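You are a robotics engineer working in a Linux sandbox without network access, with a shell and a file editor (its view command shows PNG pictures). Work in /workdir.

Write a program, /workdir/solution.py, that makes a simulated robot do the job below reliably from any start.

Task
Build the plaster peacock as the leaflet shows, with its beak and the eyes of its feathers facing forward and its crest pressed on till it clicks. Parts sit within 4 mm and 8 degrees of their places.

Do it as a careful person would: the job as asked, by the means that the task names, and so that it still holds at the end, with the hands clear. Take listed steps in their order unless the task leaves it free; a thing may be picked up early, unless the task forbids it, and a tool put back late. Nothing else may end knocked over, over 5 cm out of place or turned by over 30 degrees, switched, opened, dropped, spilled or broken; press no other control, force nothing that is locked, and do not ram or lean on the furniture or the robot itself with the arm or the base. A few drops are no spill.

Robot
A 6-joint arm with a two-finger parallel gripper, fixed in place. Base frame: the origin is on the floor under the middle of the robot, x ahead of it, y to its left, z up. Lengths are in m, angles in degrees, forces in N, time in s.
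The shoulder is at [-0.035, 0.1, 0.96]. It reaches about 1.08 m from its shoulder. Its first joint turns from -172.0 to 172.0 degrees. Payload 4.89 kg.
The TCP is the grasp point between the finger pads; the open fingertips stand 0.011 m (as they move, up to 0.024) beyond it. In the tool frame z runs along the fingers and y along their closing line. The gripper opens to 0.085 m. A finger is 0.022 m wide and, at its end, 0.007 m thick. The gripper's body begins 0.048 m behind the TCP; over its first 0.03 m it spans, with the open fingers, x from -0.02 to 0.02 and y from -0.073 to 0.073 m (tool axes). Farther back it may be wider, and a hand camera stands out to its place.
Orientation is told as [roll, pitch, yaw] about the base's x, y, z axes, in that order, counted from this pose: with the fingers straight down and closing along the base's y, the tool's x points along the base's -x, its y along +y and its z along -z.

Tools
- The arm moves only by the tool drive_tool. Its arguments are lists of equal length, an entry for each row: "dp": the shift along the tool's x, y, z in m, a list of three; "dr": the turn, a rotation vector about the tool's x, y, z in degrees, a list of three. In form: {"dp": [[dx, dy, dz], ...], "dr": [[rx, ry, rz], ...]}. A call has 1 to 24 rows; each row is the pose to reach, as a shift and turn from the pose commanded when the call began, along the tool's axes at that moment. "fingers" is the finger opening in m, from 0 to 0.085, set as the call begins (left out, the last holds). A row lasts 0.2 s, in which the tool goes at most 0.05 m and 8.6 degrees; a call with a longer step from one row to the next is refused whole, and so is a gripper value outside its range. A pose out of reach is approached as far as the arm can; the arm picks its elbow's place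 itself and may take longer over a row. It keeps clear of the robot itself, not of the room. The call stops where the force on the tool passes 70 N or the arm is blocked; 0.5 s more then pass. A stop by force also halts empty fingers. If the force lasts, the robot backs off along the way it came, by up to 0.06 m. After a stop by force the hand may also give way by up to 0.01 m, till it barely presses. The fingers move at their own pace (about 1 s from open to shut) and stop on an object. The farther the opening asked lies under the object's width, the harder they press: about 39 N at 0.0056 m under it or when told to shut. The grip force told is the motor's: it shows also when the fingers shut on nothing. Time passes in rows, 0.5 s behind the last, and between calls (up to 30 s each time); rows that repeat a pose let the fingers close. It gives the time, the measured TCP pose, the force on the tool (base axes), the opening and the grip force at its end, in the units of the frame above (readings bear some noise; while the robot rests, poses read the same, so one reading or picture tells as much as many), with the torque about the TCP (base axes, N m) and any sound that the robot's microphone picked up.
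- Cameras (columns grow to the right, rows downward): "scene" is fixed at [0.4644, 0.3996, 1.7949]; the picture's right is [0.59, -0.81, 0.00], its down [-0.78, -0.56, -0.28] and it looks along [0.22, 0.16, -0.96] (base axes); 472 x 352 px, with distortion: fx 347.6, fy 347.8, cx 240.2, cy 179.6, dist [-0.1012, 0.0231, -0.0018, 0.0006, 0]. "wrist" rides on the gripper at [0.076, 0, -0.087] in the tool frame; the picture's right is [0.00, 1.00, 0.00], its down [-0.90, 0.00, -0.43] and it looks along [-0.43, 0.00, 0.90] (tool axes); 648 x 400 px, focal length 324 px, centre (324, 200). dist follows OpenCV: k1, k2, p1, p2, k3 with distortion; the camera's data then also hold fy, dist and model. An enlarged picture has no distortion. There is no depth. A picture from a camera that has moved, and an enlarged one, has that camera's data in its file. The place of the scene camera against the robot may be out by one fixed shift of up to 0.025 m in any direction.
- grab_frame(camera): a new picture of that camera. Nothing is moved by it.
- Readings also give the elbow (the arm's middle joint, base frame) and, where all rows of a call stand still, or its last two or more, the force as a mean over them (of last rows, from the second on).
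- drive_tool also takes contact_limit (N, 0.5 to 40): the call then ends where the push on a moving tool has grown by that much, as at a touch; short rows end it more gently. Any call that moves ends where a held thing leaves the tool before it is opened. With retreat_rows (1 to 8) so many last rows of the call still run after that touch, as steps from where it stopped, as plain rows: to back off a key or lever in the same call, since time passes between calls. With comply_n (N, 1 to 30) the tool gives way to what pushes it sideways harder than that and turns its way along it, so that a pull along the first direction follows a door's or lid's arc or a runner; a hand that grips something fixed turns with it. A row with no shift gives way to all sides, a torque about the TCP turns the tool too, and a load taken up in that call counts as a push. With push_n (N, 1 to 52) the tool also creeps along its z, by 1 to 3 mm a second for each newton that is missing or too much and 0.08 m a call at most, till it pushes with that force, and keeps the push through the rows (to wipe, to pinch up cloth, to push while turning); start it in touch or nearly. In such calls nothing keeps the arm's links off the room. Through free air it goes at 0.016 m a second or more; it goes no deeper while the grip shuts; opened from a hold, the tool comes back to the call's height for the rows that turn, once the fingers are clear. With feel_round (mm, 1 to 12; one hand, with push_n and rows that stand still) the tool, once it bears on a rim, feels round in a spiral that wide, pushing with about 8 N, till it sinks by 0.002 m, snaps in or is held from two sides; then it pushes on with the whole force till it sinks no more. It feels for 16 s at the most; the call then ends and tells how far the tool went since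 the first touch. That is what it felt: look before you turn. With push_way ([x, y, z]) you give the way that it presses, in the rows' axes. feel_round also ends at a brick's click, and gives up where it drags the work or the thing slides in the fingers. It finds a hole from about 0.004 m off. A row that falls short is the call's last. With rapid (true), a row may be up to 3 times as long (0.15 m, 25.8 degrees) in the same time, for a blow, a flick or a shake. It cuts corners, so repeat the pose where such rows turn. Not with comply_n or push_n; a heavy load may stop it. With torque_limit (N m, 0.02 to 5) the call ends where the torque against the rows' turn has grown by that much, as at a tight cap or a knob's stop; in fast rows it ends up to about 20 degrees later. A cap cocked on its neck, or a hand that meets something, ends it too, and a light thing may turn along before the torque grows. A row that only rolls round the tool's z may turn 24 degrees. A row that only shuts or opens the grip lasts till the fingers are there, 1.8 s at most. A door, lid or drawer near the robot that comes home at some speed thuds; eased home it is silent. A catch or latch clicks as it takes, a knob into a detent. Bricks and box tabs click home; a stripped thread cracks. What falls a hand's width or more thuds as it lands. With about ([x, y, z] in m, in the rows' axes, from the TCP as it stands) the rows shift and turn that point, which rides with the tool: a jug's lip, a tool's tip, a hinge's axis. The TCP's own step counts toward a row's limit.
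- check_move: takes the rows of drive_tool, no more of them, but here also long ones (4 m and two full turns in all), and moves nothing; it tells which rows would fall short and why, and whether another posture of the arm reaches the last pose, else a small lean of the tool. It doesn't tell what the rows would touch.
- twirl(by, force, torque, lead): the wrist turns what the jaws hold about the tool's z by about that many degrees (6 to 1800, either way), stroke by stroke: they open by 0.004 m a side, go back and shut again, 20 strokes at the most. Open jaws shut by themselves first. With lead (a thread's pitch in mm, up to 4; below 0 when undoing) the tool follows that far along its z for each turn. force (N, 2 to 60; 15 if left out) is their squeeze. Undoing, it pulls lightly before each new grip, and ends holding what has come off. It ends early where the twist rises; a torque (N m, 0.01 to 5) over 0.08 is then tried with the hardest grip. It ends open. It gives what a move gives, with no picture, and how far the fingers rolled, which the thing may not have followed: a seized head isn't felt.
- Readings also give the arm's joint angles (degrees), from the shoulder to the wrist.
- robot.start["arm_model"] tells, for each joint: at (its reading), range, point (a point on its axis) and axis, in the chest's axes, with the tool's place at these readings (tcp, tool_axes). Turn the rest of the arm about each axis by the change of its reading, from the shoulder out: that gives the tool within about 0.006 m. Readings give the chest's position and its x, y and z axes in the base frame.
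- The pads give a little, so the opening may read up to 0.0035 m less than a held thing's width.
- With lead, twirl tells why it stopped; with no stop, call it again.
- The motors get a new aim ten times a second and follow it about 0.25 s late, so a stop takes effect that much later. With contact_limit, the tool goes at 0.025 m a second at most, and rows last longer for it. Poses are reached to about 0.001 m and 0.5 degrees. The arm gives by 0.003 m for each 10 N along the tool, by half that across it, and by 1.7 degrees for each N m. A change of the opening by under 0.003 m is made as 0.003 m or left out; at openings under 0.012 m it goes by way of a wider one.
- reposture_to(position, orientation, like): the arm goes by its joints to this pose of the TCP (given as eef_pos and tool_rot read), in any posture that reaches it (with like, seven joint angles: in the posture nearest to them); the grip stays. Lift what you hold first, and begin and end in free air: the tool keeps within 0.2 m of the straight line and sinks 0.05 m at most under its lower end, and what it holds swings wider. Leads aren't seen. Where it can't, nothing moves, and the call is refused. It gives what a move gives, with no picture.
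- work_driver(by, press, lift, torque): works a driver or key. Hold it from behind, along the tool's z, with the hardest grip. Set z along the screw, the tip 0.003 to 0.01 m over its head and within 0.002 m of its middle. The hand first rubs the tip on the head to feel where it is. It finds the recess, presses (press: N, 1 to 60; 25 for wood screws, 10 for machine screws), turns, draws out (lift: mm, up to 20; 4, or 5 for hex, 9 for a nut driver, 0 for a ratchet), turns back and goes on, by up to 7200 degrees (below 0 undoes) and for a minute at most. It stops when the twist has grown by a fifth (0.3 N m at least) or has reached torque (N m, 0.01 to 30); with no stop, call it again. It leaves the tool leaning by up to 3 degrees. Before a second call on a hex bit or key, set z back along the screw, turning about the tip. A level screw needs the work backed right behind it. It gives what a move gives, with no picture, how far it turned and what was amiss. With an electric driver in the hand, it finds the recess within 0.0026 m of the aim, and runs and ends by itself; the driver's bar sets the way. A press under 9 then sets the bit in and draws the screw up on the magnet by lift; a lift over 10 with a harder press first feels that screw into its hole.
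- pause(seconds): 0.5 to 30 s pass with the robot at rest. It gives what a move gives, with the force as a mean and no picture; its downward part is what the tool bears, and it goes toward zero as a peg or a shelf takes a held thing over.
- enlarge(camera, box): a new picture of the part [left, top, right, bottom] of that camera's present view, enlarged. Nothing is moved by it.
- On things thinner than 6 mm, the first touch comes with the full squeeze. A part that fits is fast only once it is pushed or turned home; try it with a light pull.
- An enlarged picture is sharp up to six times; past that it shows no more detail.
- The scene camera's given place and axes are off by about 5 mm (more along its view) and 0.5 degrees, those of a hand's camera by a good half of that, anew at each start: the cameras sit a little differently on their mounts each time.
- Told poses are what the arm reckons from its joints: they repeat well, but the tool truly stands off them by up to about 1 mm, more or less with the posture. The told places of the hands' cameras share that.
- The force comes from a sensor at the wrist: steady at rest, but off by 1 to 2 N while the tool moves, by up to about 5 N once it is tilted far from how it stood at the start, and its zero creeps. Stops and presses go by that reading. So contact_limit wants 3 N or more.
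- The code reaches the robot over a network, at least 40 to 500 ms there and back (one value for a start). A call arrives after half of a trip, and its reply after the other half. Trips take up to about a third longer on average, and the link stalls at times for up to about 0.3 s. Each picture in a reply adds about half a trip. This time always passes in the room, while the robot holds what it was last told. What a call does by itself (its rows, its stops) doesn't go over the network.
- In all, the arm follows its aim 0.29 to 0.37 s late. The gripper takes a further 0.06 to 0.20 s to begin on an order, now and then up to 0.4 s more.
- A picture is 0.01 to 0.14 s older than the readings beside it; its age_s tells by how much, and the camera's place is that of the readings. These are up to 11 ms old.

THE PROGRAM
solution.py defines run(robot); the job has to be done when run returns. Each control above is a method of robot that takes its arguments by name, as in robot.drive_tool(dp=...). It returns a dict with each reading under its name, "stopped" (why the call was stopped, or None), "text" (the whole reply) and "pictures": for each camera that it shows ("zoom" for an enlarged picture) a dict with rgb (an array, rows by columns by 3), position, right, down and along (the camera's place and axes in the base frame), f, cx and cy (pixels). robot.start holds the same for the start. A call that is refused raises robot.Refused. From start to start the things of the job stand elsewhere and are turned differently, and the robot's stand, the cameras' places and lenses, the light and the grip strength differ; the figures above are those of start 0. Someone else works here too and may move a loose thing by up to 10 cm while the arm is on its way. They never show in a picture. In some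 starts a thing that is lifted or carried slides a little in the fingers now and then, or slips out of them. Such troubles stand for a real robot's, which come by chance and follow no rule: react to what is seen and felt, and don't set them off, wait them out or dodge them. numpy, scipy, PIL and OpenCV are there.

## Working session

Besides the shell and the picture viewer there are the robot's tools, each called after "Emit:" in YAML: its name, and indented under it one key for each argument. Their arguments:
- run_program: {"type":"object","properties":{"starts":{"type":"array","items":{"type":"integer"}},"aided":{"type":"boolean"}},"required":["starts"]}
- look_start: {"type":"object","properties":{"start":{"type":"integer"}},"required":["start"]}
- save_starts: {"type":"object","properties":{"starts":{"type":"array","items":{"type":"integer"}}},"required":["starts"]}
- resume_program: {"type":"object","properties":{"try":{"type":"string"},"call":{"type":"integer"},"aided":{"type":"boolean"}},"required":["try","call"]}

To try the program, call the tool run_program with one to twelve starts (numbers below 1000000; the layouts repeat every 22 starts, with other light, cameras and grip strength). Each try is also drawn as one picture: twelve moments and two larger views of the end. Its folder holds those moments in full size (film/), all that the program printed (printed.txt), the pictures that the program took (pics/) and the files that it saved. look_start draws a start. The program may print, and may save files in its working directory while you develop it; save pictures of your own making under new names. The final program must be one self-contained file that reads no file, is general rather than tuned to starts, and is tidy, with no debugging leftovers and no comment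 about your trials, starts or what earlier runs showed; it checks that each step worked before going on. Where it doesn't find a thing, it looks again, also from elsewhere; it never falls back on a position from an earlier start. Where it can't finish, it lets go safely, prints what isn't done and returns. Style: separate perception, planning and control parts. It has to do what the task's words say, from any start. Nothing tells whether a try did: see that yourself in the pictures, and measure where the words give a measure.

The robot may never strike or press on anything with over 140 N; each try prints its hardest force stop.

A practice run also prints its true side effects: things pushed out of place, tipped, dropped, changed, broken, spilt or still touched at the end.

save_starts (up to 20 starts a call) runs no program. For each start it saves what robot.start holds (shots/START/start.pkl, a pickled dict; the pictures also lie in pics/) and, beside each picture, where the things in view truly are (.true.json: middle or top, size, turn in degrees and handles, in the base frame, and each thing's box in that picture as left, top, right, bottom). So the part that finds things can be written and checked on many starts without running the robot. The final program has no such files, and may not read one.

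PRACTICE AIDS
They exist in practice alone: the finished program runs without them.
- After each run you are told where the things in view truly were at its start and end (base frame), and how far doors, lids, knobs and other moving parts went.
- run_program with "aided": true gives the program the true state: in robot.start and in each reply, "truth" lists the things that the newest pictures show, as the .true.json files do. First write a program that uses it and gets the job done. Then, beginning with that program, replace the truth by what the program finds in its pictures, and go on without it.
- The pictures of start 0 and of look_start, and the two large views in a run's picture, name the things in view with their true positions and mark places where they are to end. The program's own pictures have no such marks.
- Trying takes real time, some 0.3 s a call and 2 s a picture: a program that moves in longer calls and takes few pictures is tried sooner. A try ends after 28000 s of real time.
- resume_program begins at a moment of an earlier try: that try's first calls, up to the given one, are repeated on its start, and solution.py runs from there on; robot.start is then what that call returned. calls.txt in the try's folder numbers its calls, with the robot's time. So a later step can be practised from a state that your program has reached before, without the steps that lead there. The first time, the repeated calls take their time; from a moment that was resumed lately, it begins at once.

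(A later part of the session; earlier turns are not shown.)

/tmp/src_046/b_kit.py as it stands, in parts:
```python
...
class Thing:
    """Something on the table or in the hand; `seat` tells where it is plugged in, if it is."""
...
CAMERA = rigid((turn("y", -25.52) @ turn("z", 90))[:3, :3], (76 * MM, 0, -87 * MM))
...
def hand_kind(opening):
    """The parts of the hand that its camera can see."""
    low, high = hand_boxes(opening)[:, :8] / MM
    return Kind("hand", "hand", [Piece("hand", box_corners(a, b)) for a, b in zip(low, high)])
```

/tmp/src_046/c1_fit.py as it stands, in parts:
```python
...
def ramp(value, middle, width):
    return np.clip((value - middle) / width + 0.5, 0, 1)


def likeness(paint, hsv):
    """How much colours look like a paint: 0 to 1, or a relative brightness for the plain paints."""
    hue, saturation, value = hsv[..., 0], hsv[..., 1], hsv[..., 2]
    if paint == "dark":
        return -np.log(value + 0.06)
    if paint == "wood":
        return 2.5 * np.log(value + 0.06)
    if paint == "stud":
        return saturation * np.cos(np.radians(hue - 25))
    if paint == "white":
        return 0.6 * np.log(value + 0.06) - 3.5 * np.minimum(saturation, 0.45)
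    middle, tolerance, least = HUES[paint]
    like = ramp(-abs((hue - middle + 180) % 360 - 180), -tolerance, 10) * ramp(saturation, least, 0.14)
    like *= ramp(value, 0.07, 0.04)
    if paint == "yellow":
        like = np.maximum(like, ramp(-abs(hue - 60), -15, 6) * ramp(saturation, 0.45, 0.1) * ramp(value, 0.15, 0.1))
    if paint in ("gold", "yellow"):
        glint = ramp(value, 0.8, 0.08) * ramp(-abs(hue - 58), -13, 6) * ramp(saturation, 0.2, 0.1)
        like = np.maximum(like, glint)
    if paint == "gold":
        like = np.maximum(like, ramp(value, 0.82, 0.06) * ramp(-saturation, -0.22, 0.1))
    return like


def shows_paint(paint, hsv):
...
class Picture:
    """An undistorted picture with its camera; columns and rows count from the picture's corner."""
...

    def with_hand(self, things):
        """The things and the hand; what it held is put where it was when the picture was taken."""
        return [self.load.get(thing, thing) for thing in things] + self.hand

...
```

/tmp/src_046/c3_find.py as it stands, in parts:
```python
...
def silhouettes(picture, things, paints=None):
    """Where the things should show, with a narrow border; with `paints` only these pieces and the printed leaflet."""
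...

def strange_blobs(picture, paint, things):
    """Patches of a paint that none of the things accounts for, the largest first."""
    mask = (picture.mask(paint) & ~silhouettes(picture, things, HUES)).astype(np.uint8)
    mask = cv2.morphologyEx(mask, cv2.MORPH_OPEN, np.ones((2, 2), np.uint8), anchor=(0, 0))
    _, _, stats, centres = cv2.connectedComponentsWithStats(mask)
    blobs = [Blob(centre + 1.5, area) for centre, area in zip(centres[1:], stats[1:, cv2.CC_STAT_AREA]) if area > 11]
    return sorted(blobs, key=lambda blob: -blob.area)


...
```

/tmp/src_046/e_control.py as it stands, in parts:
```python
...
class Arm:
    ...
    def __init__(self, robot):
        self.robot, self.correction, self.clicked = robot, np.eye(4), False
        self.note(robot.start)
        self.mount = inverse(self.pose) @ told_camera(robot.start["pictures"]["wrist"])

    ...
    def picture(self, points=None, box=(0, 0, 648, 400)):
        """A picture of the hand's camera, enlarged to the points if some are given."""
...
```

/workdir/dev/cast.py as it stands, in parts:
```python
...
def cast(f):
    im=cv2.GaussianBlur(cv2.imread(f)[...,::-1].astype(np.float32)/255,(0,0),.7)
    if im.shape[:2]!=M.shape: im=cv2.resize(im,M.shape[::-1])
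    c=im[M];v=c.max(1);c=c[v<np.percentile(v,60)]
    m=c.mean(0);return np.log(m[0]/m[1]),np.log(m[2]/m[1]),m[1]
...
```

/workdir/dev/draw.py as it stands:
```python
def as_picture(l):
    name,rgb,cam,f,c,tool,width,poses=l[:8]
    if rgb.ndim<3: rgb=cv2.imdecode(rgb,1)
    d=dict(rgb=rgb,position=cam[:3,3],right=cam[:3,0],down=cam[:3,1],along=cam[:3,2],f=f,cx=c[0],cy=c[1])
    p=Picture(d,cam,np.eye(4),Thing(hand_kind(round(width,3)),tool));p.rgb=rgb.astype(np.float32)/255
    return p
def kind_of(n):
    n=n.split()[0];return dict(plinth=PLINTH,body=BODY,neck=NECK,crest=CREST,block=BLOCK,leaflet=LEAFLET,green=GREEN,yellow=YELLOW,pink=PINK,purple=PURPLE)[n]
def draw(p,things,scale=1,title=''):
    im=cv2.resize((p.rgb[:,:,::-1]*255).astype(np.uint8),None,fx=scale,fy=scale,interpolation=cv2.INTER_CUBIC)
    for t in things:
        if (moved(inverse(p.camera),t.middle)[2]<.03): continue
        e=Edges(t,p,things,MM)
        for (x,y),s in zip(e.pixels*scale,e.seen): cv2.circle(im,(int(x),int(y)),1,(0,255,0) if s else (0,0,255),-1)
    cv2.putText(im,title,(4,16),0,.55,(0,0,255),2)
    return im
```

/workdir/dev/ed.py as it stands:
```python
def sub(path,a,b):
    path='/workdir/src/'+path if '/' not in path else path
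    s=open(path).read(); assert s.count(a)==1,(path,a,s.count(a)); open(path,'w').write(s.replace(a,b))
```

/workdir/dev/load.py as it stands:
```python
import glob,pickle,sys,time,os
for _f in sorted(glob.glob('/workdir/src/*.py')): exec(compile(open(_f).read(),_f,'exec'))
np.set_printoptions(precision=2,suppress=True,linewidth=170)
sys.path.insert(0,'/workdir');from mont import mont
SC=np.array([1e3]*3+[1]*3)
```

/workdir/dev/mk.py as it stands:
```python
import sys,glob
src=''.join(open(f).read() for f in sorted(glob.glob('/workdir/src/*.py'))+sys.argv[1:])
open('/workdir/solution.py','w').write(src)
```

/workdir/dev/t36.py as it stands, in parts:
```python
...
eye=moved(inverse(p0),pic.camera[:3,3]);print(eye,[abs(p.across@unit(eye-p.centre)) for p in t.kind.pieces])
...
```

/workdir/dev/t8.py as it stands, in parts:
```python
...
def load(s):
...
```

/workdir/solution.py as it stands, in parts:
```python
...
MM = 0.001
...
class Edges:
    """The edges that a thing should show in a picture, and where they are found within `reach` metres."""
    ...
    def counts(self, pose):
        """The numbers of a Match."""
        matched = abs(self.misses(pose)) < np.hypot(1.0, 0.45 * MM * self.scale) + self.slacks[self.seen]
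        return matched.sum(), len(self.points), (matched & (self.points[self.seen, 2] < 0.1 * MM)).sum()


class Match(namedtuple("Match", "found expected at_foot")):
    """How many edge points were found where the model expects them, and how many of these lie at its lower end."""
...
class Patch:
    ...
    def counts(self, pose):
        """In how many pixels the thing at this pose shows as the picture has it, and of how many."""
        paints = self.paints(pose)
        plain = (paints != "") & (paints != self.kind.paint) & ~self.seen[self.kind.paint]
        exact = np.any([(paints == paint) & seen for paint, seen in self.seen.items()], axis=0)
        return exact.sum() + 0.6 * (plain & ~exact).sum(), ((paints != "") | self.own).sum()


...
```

View /workdir/m1.png

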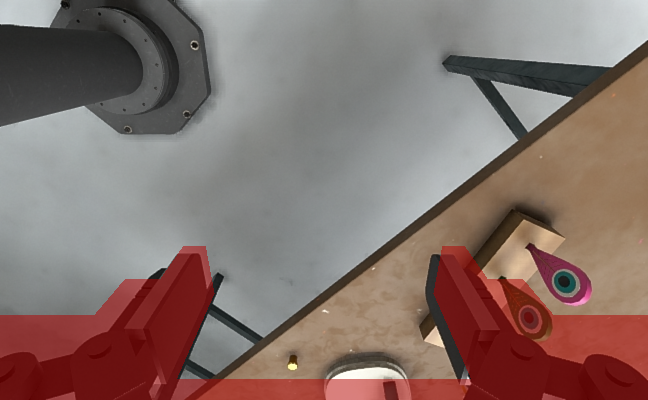

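```bash
cd /workdir && cat > dev/cast2.py <<'E'
exec(open('/workdir/dev/load.py').read())
R=pickle.load(open('/tmp/cast.pkl','rb'))
hand=Thing(hand_kind(.085),np.eye(4))
def pic(f):
    im=cv2.imread(f)[...,::-1]
    if im.shape[:2]!=(400,648): im=cv2.resize(im,(648,400))
    return Picture(dict(rgb=im,f=324,cx=324,cy=200),CAMERA,hand=hand)
M=silhouettes(pic(R[0][0]+'/pics/000_wrist.png'),[])
def est(p,q,med):
    c=p.rgb[M];v=c.max(1);c=c[v<np.percentile(v,q)]+1e-3
    return np.exp(np.median(np.log(c/c[:,1:2]),axis=0)) if med else c.mean(0)/c.mean(0)[1]
def peaks(c):
    h=cv2.cvtColor(c[None].astype(np.float32),cv2.COLOR_RGB2HSV)[0]
    o=[]
    for a,b in ((298,356),(243,296),(155,205),(100,152),(10,38)):
        m=(h[:,0]>a)&(h[:,0]<b);o.append(np.median(h[m,0]))
    return o+[np.median(h[m,1])*100]
raw=np.array([peaks(x[4][::5]) for x in R]);print('raw  median',np.median(raw,0),'range',np.ptp(raw,axis=0),'sd',raw.std(0))
for which in (0,1,2):
    ps=[pic(x[0]+'/pics/000_wrist.png') if which==0 else pic(sorted(glob.glob(x[0]+'/pics/*zoom.png'),key=lambda f:int(os.path.basename(f).split('_')[0]))[which-1]) for x in R]
    for q,med in ((30,0),(50,0),(30,1),(50,1),(70,1)):
        g=np.array([est(p,q,med) for p in ps]);ref=np.median(g,0)
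        o=np.array([peaks(x[4][::5]*(ref/gi)) for x,gi in zip(R,g)])
        print(which,q,med,'ref',ref.round(3),'median',np.median(o,0).round(),'range',np.ptp(o,axis=0).round(1),'sd',o.std(0).round(1))
E
export OMP_NUM_THREADS=1; python dev/cast2.py; grep -n "Picture(" src/*.py dev/draw.py; grep -n "\.rgb" src/*.py
```

```text
raw  median [336.94 267.17 176.97 126.23  28.61  37.43] range [24.19 22.9  18.69 19.08 10.75 17.1 ] sd [5.29 5.33 4.69 4.79 2.08 5.04]
0 30 0 ref [1.01 1.   0.96] median [336. 267. 178. 128.  28.  38.] range [10.1  9.3  7.5  5.8  3.8 17.5] sd [2.  2.  1.7 1.4 0.9 3.3]
0 50 0 ref [1.02 1.   0.95] median [336. 267. 177. 127.  29.  39.] range [13.5 12.8 10.8  8.7  8.1 17.2] sd [2.6 2.6 2.3 2.  1.5 3.4]
0 30 1 ref [1.01 1.   0.96] median [336. 267. 178. 128.  28.  37.] range [10.1  9.2  7.5  5.9  3.8 17.5] sd [2.  2.  1.7 1.4 0.9 3.4]
0 50 1 ref [1.02 1.   0.96] median [336. 267. 178. 128.  28.  38.] range [ 9.4  7.7  6.9  5.7  3.2 16.7] sd [1.9 1.8 1.6 1.4 0.8 3.1]
0 70 1 ref [1.02 1.   0.96] median [336. 267. 178. 128.  28.  38.] range [ 9.9  8.6  8.1  6.   3.8 15.9] sd [2.2 1.9 1.9 1.6 0.8 3.1]
1 30 0 ref [1.   1.   0.98] median [336. 267. 178. 128.  28.  38.] range [ 6.9  4.9  6.1  5.1  3.1 14.1] sd [1.6 1.2 1.3 1.4 0.8 2.7]
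1 50 0 ref [0.99 1.   0.98] median [336. 267. 178. 128.  28.  38.] range [ 5.   8.7  4.2  6.2  4.3 14.4] sd [1.4 1.5 1.  1.4 1.  2.7]
1 30 1 ref [1.   1.   0.98] median [336. 267. 178. 128.  28.  38.] range [ 6.8  4.9  5.9  4.8  3.2 14.5] sd [1.6 1.2 1.3 1.3 0.8 2.7]
1 50 1 ref [1.   1.   0.98] median [336. 267. 178. 128.  28.  38.] range [ 6.1  4.   4.5  5.2  3.  13.7] sd [1.4 1.  1.  1.3 0.8 2.5]
1 70 1 ref [1.   1.   0.99] median [336. 267. 178. 128.  28.  38.] range [ 5.4  6.7  4.2  6.2  3.  13.5] sd [1.4 1.2 1.  1.4 0.7 2.4]
2 30 0 ref [1.   1.   0.98] median [336. 267. 178. 128.  28.  37.] range [ 7.4  5.   5.8  4.7  3.9 14.5] sd [1.6 1.2 1.3 1.3 0.8 2.6]
2 50 0 ref [1.   1.   0.98] median [336. 267. 178. 128.  28.  38.] range [ 8.1  9.9  5.5  6.9  5.6 17.5] sd [1.7 1.8 1.2 1.5 1.1 2.8]
2 30 1 ref [1.   1.   0.98] median [336. 267. 178. 128.  28.  38.] range [ 7.3  5.1  5.5  4.5  3.9 14.3] sd [1.6 1.2 1.2 1.3 0.8 2.7]
2 50 1 ref [1.   1.   0.98] median [336. 267. 178. 128.  28.  38.] range [ 6.4  4.5  4.3  4.6  3.5 13.8] sd [1.4 1.  1.  1.2 0.7 2.5]
2 70 1 ref [1.   1.   0.98] median [336. 267. 178. 128.  28.  38.] range [ 5.4  6.2  4.1  5.8  3.2 12.6] sd [1.3 1.1 0.9 1.3 0.7 2.3]
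src/e_control.py:86:        return Picture(data, self.pose @ self.mount, self.correction, hand)
src/g_scout.py:20:        middle = Picture(scene, told_camera(scene)).on_level(np.array(scene["rgb"].shape[1::-1]) / 2, world.level)
dev/draw.py:5:    p=Picture(d,cam,np.eye(4),Thing(hand_kind(round(width,3)),tool));p.rgb=rgb.astype(np.float32)/255
src/c1_fit.py:57:        self.rgb = cv2.GaussianBlur(np.asarray(data["rgb"], np.float32) / 255, (0, 0), 0.7)
src/c1_fit.py:58:        self.size = np.array(self.rgb.shape[1::-1])
src/c1_fit.py:86:        return cv2.remap(self.rgb, at[..., 0], at[..., 1], cv2.INTER_LINEAR, borderMode=cv2.BORDER_REPLICATE)
src/c1_fit.py:90:        hsv = cv2.cvtColor(self.rgb, cv2.COLOR_RGB2HSV)
src/c3_find.py:255:        hsv = cv2.cvtColor(picture.rgb, cv2.COLOR_RGB2HSV)
```

```bash
cd /workdir && cp -r src /tmp/src_047 && python - <<'E'
exec(open('/workdir/dev/ed.py').read())
sub('c1_fit.py', """    if paint == "gold":
        like = np.maximum(like, ramp(value, 0.82, 0.06) * ramp(-saturation, -0.22, 0.1))
""", """    if paint == "gold":
        like = np.maximum(like, ramp(value, 0.82, 0.06) * ramp(-saturation, -0.22, 0.1))
    if paint == "pink":  # Overexposed pink turns magenta.
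        like = np.maximum(like, ramp(value, 0.9, 0.08) * ramp(-abs(hue - 313), -15, 6) * ramp(saturation, least, 0.14))
""")
sub('c1_fit.py', """    def with_hand(self, things):""", """    def balance(self, gains):
        \"\"\"Takes a colour cast out; channels that are overexposed stay so.\"\"\"
        glare = ramp(self.rgb, 0.96, 0.08)
        self.rgb = np.clip(self.rgb * np.float32(gains), glare, 1)

    def with_hand(self, things):""")
sub('c3_find.py', """def strange_blobs(picture, paint, things):""", """def white_balance(picture):
    \"\"\"The gains for red, green and blue that make the dark fingers in a wide picture grey.\"\"\"
    colours = picture.rgb[silhouettes(picture, [])] + 1e-3
    colours = colours[colours.max(1) <= np.median(colours.max(1))]
    return np.clip(np.median(colours[:, 1:2] / colours, axis=0) * (1, 1, 0.98), 0.75, 1.33)


def strange_blobs(picture, paint, things):""")
sub('e_control.py', """        self.robot, self.correction, self.clicked = robot, np.eye(4), False
""", """        self.robot, self.correction, self.gains, self.clicked = robot, np.eye(4), None, False
""")
sub('e_control.py', """        return Picture(data, self.pose @ self.mount, self.correction, hand)
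""", """        picture = Picture(data, self.pose @ self.mount, self.correction, hand)
        if self.gains is None:
            self.gains = white_balance(picture)
        picture.balance(self.gains)
        return picture
""")
E
cat dev/t35.py; cat dev/draw.py; ls dev/t3*.py; head -c 900 dev/t36.py; echo; ls runs/044_start286
```

```text
import re,glob,sys,numpy as np
n=0
for f in sorted(glob.glob('runs/03[2-9]_*/debug.txt')+glob.glob('runs/04*_*/debug.txt')):
    if sys.argv[1:] and not any(a in f for a in sys.argv[1:]): continue
    prev=None
    for l in open(f):
        m=re.search(r'#\[(\d+)\] fit_held (.*?) (\d\.\d+)/(\d+) \[(.*?)\]\s+TRUE \[(.*?)\] tilt (\S+)',l)
        if 'close_on' in l: prev=None;co=l.split('close_on')[1].strip()[:70]
        if not m: continue
        n+=1
        st=np.array(m[5].split(),float);er=np.array(m[6].split(),float)
        if np.linalg.norm(er)>40: continue
        big=np.linalg.norm(st[:3])>5 or np.linalg.norm(st[3:])>5
        bad=np.linalg.norm(er)>3.2
        if (big and 'feather' in m[2]) or (bad and not prev): print(f.split('/')[1][:12],m[1],m[2],m[3],m[4],'step',st,'err',er,m[7],'BAD' if bad else '')
        prev=bad
print(n)
def as_picture(l):
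    name,rgb,cam,f,c,tool,width,poses=l[:8]
    if rgb.ndim<3: rgb=cv2.imdecode(rgb,1)
    d=dict(rgb=rgb,position=cam[:3,3],right=cam[:3,0],down=cam[:3,1],along=cam[:3,2],f=f,cx=c[0],cy=c[1])
    p=Picture(d,cam,np.eye(4),Thing(hand_kind(round(width,3)),tool));p.rgb=rgb.astype(np.float32)/255
    return p
def kind_of(n):
    n=n.split()[0];return dict(plinth=PLINTH,body=BODY,neck=NECK,crest=CREST,block=BLOCK,leaflet=LEAFLET,green=GREEN,yellow=YELLOW,pink=PINK,purple=PURPLE)[n]
def draw(p,things,scale=1,title=''):
    im=cv2.resize((p.rgb[:,:,::-1]*255).astype(np.uint8),None,fx=scale,fy=scale,interpolation=cv2.INTER_CUBIC)
    for t in things:
        if (moved(inverse(p.camera),t.middle)[2]<.03): continue
        e=Edges(t,p,things,MM)
        for (x,y),s in zip(e.pixels*scale,e.seen): cv2.circle(im,(int(x),int(y)),1,(0,255,0) if s else (0,0,255),-1)
    cv2.putText(im,title,(4,16),0,.55,(0,0,255),2)
    return im
dev/t3.py
dev/t30.py
dev/t31.py
dev/t32.py
dev/t33.py
dev/t34.py
dev/t35.py
dev/t36.py
dev/t37.py
exec(open('/workdir/dev/load.py').read());exec(open('/workdir/dev/draw.py').read())
log=pickle.load(open('runs/036_start263/log.pkl','rb'));e=log[63];pic=as_picture(e)
things=[Thing(kind_of(n),p) for n,p in e[7]];t=things[0]
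p0=t.pose@inverse(twist(np.array([0,45.6,12.3,28.4,0,.1])/SC))
pivot=e[5]@shift(0,0,.02)
for sw in (0,-5,5,-25,25):
    t.pose=pivot@turn('y',sw)@inverse(pivot)@p0
    m=fit(t,[pic],things,np.array([2*MM,.5*MM,1.5*MM,1,3,1]),np.array([6,3,1.5,.8,.6])*MM,pivot)
    print(sw,m,paint_past_peg(t,pic,things),untwist(inverse(p0)@t.pose)*SC)
t.pose=p0
eye=moved(inverse(p0),pic.camera[:3,3]);print(eye,[abs(p.across@unit(eye-p.centre)) for p in t.kind.pieces])
cv2.imwrite('m0.png',draw(pic,[t],1,''))
for g in grips_of(GREEN):
    cam=(g.tool@CAMERA)[:3,3]
    if abs(g.tool[0,1])>.9 and g.tool[2,3]>.05 and g.touch[0,3]==0 and g.tool[0,1]>0: print(round(g.cost,2),(g.tool[:3,2])
calls.txt
debug.txt
film
film.png
log.pkl
pics
printed.txt
solution.py
states.pkl
truth.pkl
world.pkl
```

Emit:
save_starts:
  starts: [300,301,302,303,304,305,306,307,308,309,310,311,312,313,314,315,316,317,318,319]

```text
shots/300: start.pkl, pics/000_scene.true.json, pics/000_wrist.true.json
shots/301: start.pkl, pics/000_scene.true.json, pics/000_wrist.true.json
shots/302: start.pkl, pics/000_scene.true.json, pics/000_wrist.true.json
shots/303: start.pkl, pics/000_scene.true.json, pics/000_wrist.true.json
shots/304: start.pkl, pics/000_scene.true.json, pics/000_wrist.true.json
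shots/305: start.pkl, pics/000_scene.true.json, pics/000_wrist.true.json
shots/306: start.pkl, pics/000_scene.true.json, pics/000_wrist.true.json
shots/307: start.pkl, pics/000_scene.true.json, pics/000_wrist.true.json
shots/308: start.pkl, pics/000_scene.true.json, pics/000_wrist.true.json
shots/309: start.pkl, pics/000_scene.true.json, pics/000_wrist.true.json
shots/310: start.pkl, pics/000_scene.true.json, pics/000_wrist.true.json
shots/311: start.pkl, pics/000_scene.true.json, pics/000_wrist.true.json
shots/312: start.pkl, pics/000_scene.true.json, pics/000_wrist.true.json
shots/313: start.pkl, pics/000_scene.true.json, pics/000_wrist.true.json
shots/314: start.pkl, pics/000_scene.true.json, pics/000_wrist.true.json
shots/315: start.pkl, pics/000_scene.true.json, pics/000_wrist.true.json
shots/316: start.pkl, pics/000_scene.true.json, pics/000_wrist.true.json
shots/317: start.pkl, pics/000_scene.true.json, pics/000_wrist.true.json
shots/318: start.pkl, pics/000_scene.true.json, pics/000_wrist.true.json
shots/319: start.pkl, pics/000_scene.true.json, pics/000_wrist.true.json
```

Emit:
save_starts:
  starts: [320,321,322,323,324,325,326,327,328,329,330,331,332,333,334,335,336,337,338,339]

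```text
shots/320: start.pkl, pics/000_scene.true.json, pics/000_wrist.true.json
shots/321: start.pkl, pics/000_scene.true.json, pics/000_wrist.true.json
shots/322: start.pkl, pics/000_scene.true.json, pics/000_wrist.true.json
shots/323: start.pkl, pics/000_scene.true.json, pics/000_wrist.true.json
shots/324: start.pkl, pics/000_scene.true.json, pics/000_wrist.true.json
shots/325: start.pkl, pics/000_scene.true.json, pics/000_wrist.true.json
shots/326: start.pkl, pics/000_scene.true.json, pics/000_wrist.true.json
shots/327: start.pkl, pics/000_scene.true.json, pics/000_wrist.true.json
shots/328: start.pkl, pics/000_scene.true.json, pics/000_wrist.true.json
shots/329: start.pkl, pics/000_scene.true.json, pics/000_wrist.true.json
shots/330: start.pkl, pics/000_scene.true.json, pics/000_wrist.true.json
shots/331: start.pkl, pics/000_scene.true.json, pics/000_wrist.true.json
shots/332: start.pkl, pics/000_scene.true.json, pics/000_wrist.true.json
shots/333: start.pkl, pics/000_scene.true.json, pics/000_wrist.true.json
shots/334: start.pkl, pics/000_scene.true.json, pics/000_wrist.true.json
shots/335: start.pkl, pics/000_scene.true.json, pics/000_wrist.true.json
shots/336: start.pkl, pics/000_scene.true.json, pics/000_wrist.true.json
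shots/337: start.pkl, pics/000_scene.true.json, pics/000_wrist.true.json
shots/338: start.pkl, pics/000_scene.true.json, pics/000_wrist.true.json
shots/339: start.pkl, pics/000_scene.true.json, pics/000_wrist.true.json
```

Emit:
save_starts:
  starts: [340,341,342,343,344,345,346,347,348,349,350,351,352,353,354,355,356,357,358,359]

```text
shots/340: start.pkl, pics/000_scene.true.json, pics/000_wrist.true.json
shots/341: start.pkl, pics/000_scene.true.json, pics/000_wrist.true.json
shots/342: start.pkl, pics/000_scene.true.json, pics/000_wrist.true.json
shots/343: start.pkl, pics/000_scene.true.json, pics/000_wrist.true.json
shots/344: start.pkl, pics/000_scene.true.json, pics/000_wrist.true.json
shots/345: start.pkl, pics/000_scene.true.json, pics/000_wrist.true.json
shots/346: start.pkl, pics/000_scene.true.json, pics/000_wrist.true.json
shots/347: start.pkl, pics/000_scene.true.json, pics/000_wrist.true.json
shots/348: start.pkl, pics/000_scene.true.json, pics/000_wrist.true.json
shots/349: start.pkl, pics/000_scene.true.json, pics/000_wrist.true.json
shots/350: start.pkl, pics/000_scene.true.json, pics/000_wrist.true.json
shots/351: start.pkl, pics/000_scene.true.json, pics/000_wrist.true.json
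shots/352: start.pkl, pics/000_scene.true.json, pics/000_wrist.true.json
shots/353: start.pkl, pics/000_scene.true.json, pics/000_wrist.true.json
shots/354: start.pkl, pics/000_scene.true.json, pics/000_wrist.true.json
shots/355: start.pkl, pics/000_scene.true.json, pics/000_wrist.true.json
shots/356: start.pkl, pics/000_scene.true.json, pics/000_wrist.true.json
shots/357: start.pkl, pics/000_scene.true.json, pics/000_wrist.true.json
shots/358: start.pkl, pics/000_scene.true.json, pics/000_wrist.true.json
shots/359: start.pkl, pics/000_scene.true.json, pics/000_wrist.true.json
```

```bash
cd /workdir && cat > dev/t38.py <<'E'
exec(open('/workdir/dev/load.py').read())
hand=Thing(hand_kind(.085),np.eye(4))
def pic(f):
    im=cv2.imread(f)[...,::-1]
    return Picture(dict(rgb=im,f=324*im.shape[1]/648,cx=im.shape[1]/2,cy=im.shape[0]/2),CAMERA,hand=hand)
rows=[]
for r,ns in (('048_start1032',(2,12,305,321)),('048_start1025',None)):
    fs=sorted(glob.glob(f'runs/{r}/pics/*zoom.png'),key=lambda f:int(os.path.basename(f).split('_')[0]))
    g=white_balance(pic(fs[0]));print(r,g)
    sel=[fs[0],fs[5],f'runs/{r}/pics/305_zoom.png' if ns else fs[-12],fs[-2]]
    for bal in (0,1):
        row=[]
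        for f in sel:
            p=pic(f)
            if bal: p.balance(g)
            assert p.rgb.dtype==np.float32
            row.append(cv2.resize((p.rgb[...,::-1]*255).astype(np.uint8),(375,232),interpolation=cv2.INTER_AREA))
        rows.append(np.hstack(row))
cv2.imwrite('m0.png',np.vstack(rows))
p=pic(sorted(glob.glob('runs/048_start1032/pics/*zoom.png'))[5]);b=p.rgb[...,2];print(np.histogram(b[b>.9],np.arange(.9,1.011,.01))[0])
out=[]
for s in range(300,360):
    p=pic(f'shots/{s}/pics/000_wrist.png');g=white_balance(p);raw=cv2.imread(f'shots/{s}/pics/000_wrist.png').astype(np.float32)
    M=cv2.erode(silhouettes(p,[]).astype(np.uint8),np.ones((15,15)))>0;v=p.rgb.max(2)
    noise=np.median(abs(raw-cv2.GaussianBlur(raw,(0,0),1.5)))
    grad=np.hypot(*np.gradient(raw.mean(2)));sharp=np.percentile(grad,99.7)/np.percentile(cv2.GaussianBlur(grad,(0,0),3),99.7)
    out.append((s,s%22,*np.log(g[[0,2]]),np.median(v),(v>.98).mean(),noise,sharp))
out=np.array(out)
for name,k in (('cool/warm',out[:,2]-out[:,3]),('green/magenta',out[:,2]+out[:,3]),('bright',out[:,4]),('clipped',out[:,5]),('noise',out[:,6]),('sharp',out[:,7])):
    o=np.argsort(k);print(name,[(int(out[i,0]),round(k[i],2)) for i in [*o[:3],*o[-3:]]])
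E
export OMP_NUM_THREADS=1; python dev/t38.py | sed 's/np.float64//g'
```

```text
048_start1032 [1.2  1.   0.87]
048_start1025 [0.92 1.   1.06]
[ 1921  1879  2234  2600  3044  3213  3212  3147  4932 64449     1]
cool/warm [(354, (-0.23)), (309, (-0.18)), (316, (-0.18)), (301, (0.07)), (353, (0.08)), (326, (0.08))]
green/magenta [(306, (-0.1)), (301, (-0.08)), (337, (-0.08)), (355, (0.07)), (349, (0.07)), (352, (0.08))]
bright [(332, (0.35)), (305, (0.37)), (338, (0.39)), (347, (0.7)), (312, (0.7)), (301, (0.78))]
clipped [(301, (0.0)), (305, (0.0)), (307, (0.0)), (317, (0.06)), (302, (0.06)), (316, (0.07))]
noise [(342, (0.57)), (304, (0.58)), (338, (0.58)), (347, (1.71)), (352, (1.73)), (315, (1.78))]
sharp [(338, (2.06)), (347, (2.11)), (332, (2.14)), (336, (3.46)), (322, (3.47)), (301, (3.57))]
```

View /workdir/m0.png

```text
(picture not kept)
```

```bash
cd /workdir && cmp solution.py /tmp/final_047.py && echo "solution.py is still the tested file"; diff -r /tmp/src_047 src; cat > dev/t39.py <<'E'
exec(open('/workdir/dev/load.py').read());exec(open('/workdir/dev/draw.py').read())
from collections import defaultdict
for r in sys.argv[1:]:
    log=pickle.load(open(f'runs/{r}/log.pkl','rb'));g=white_balance(as_picture(log[0]));S=defaultdict(list)
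    for e in log[3:]:
        things=[Thing(kind_of(n),p) for n,p in e[7]]
        if e[0] in('survey','overview','examine') or not things: continue
        t=things[0];o=[]
        for bal in (0,1):
            p=as_picture(e)
            if bal: p.balance(g)
            m=Match(*Edges(t,p,things,.6*MM).counts(t.pose));o.append(m.share)
        if m.expected>30: S[t.kind.paint if t.kind.name=='feather' else t.kind.name].append(o)
    print(r,g,' '.join(f"{k[:4]} {np.mean(v,0)[0]:.2f}>{np.mean(v,0)[1]:.2f}" for k,v in sorted(S.items())),'worst drop %.2f'%min(b-a for v in S.values() for a,b in v))
E
export OMP_NUM_THREADS=1; python dev/t39.py 046_start1008 046_start1003 044_start292 044_start297 044_start291 044_start293 044_start263
```

```text
solution.py is still the tested file
diff -r /tmp/src_047/c1_fit.py src/c1_fit.py
36a37,38
>     if paint == "pink":  # Overexposed pink turns magenta.
>         like = np.maximum(like, ramp(value, 0.9, 0.08) * ramp(-abs(hue - 313), -15, 6) * ramp(saturation, least, 0.14))
59a62,66
> 
>     def balance(self, gains):
>         """Takes a colour cast out; channels that are overexposed stay so."""
>         glare = ramp(self.rgb, 0.96, 0.08)
>         self.rgb = np.clip(self.rgb * np.float32(gains), glare, 1)
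diff -r /tmp/src_047/c3_find.py src/c3_find.py
24a25,31
> def white_balance(picture):
>     """The gains for red, green and blue that make the dark fingers in a wide picture grey."""
>     colours = picture.rgb[silhouettes(picture, [])] + 1e-3
>     colours = colours[colours.max(1) <= np.median(colours.max(1))]
>     return np.clip(np.median(colours[:, 1:2] / colours, axis=0) * (1, 1, 0.98), 0.75, 1.33)
> 
> 
diff -r /tmp/src_047/e_control.py src/e_control.py
15c15
<         self.robot, self.correction, self.clicked = robot, np.eye(4), False
---
>         self.robot, self.correction, self.gains, self.clicked = robot, np.eye(4), None, False
86c86,90
<         return Picture(data, self.pose @ self.mount, self.correction, hand)
---
>         picture = Picture(data, self.pose @ self.mount, self.correction, hand)
>         if self.gains is None:
>             self.gains = white_balance(picture)
>         picture.balance(self.gains)
>         return picture
046_start1008 [1.09 1.   0.91] bloc 0.99>0.99 body 0.92>0.91 cres 0.83>0.89 gree 0.94>0.94 neck 0.88>0.86 pink 0.95>0.94 plin 0.84>0.84 purp 0.95>0.95 yell 0.94>0.92 worst drop -0.16
046_start1003 [1.07 1.   0.94] bloc 0.93>0.93 body 0.92>0.91 cres 0.81>0.85 gree 0.95>0.95 neck 0.91>0.90 pink 0.97>0.96 plin 0.86>0.86 purp 0.91>0.93 yell 0.99>0.97 worst drop -0.18
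044_start292 [1.1  1.   0.94] bloc 0.96>0.96 body 0.91>0.90 cres 0.84>0.88 gree 0.94>0.92 neck 0.95>0.93 pink 0.94>0.92 plin 0.80>0.80 purp 0.95>0.96 yell 0.98>0.96 worst drop -0.12
044_start297 [1.05 1.   0.92] bloc 0.96>0.96 body 0.88>0.88 cres 0.79>0.83 gree 0.93>0.93 neck 0.92>0.90 pink 0.94>0.94 plin 0.87>0.86 purp 0.87>0.92 yell 0.96>0.96 worst drop -0.10
044_start291 [0.99 1.   1.07] bloc 0.94>0.94 body 0.87>0.89 cres 0.88>0.89 gree 0.95>0.95 neck 0.86>0.88 pink 0.93>0.92 plin 0.85>0.85 purp 0.98>0.96 yell 0.96>0.96 worst drop -0.06
044_start293 [0.95 1.   1.06] bloc 0.94>0.94 body 0.87>0.90 cres 0.89>0.88 gree 0.92>0.93 neck 0.92>0.93 pink 0.97>0.97 plin 0.84>0.84 purp 0.97>0.97 yell 0.98>0.98 worst drop -0.08
044_start263 [0.96 1.   1.03] bloc 0.96>0.96 body 0.80>0.83 cres 0.87>0.85 gree 0.92>0.93 neck 0.85>0.88 pink 0.93>0.92 plin 0.81>0.81 purp 0.97>0.97 yell 0.95>0.95 worst drop -0.09
```

```bash
cd /workdir && python dev/mk.py && python dev/lint.py && cp solution.py /tmp/final_049.py && python dev/mk.py dev/debug.py && wc -l solution.py
```

```text
unused def run
undefined set()
long [] lines 2570
[]
2682 solution.py
```

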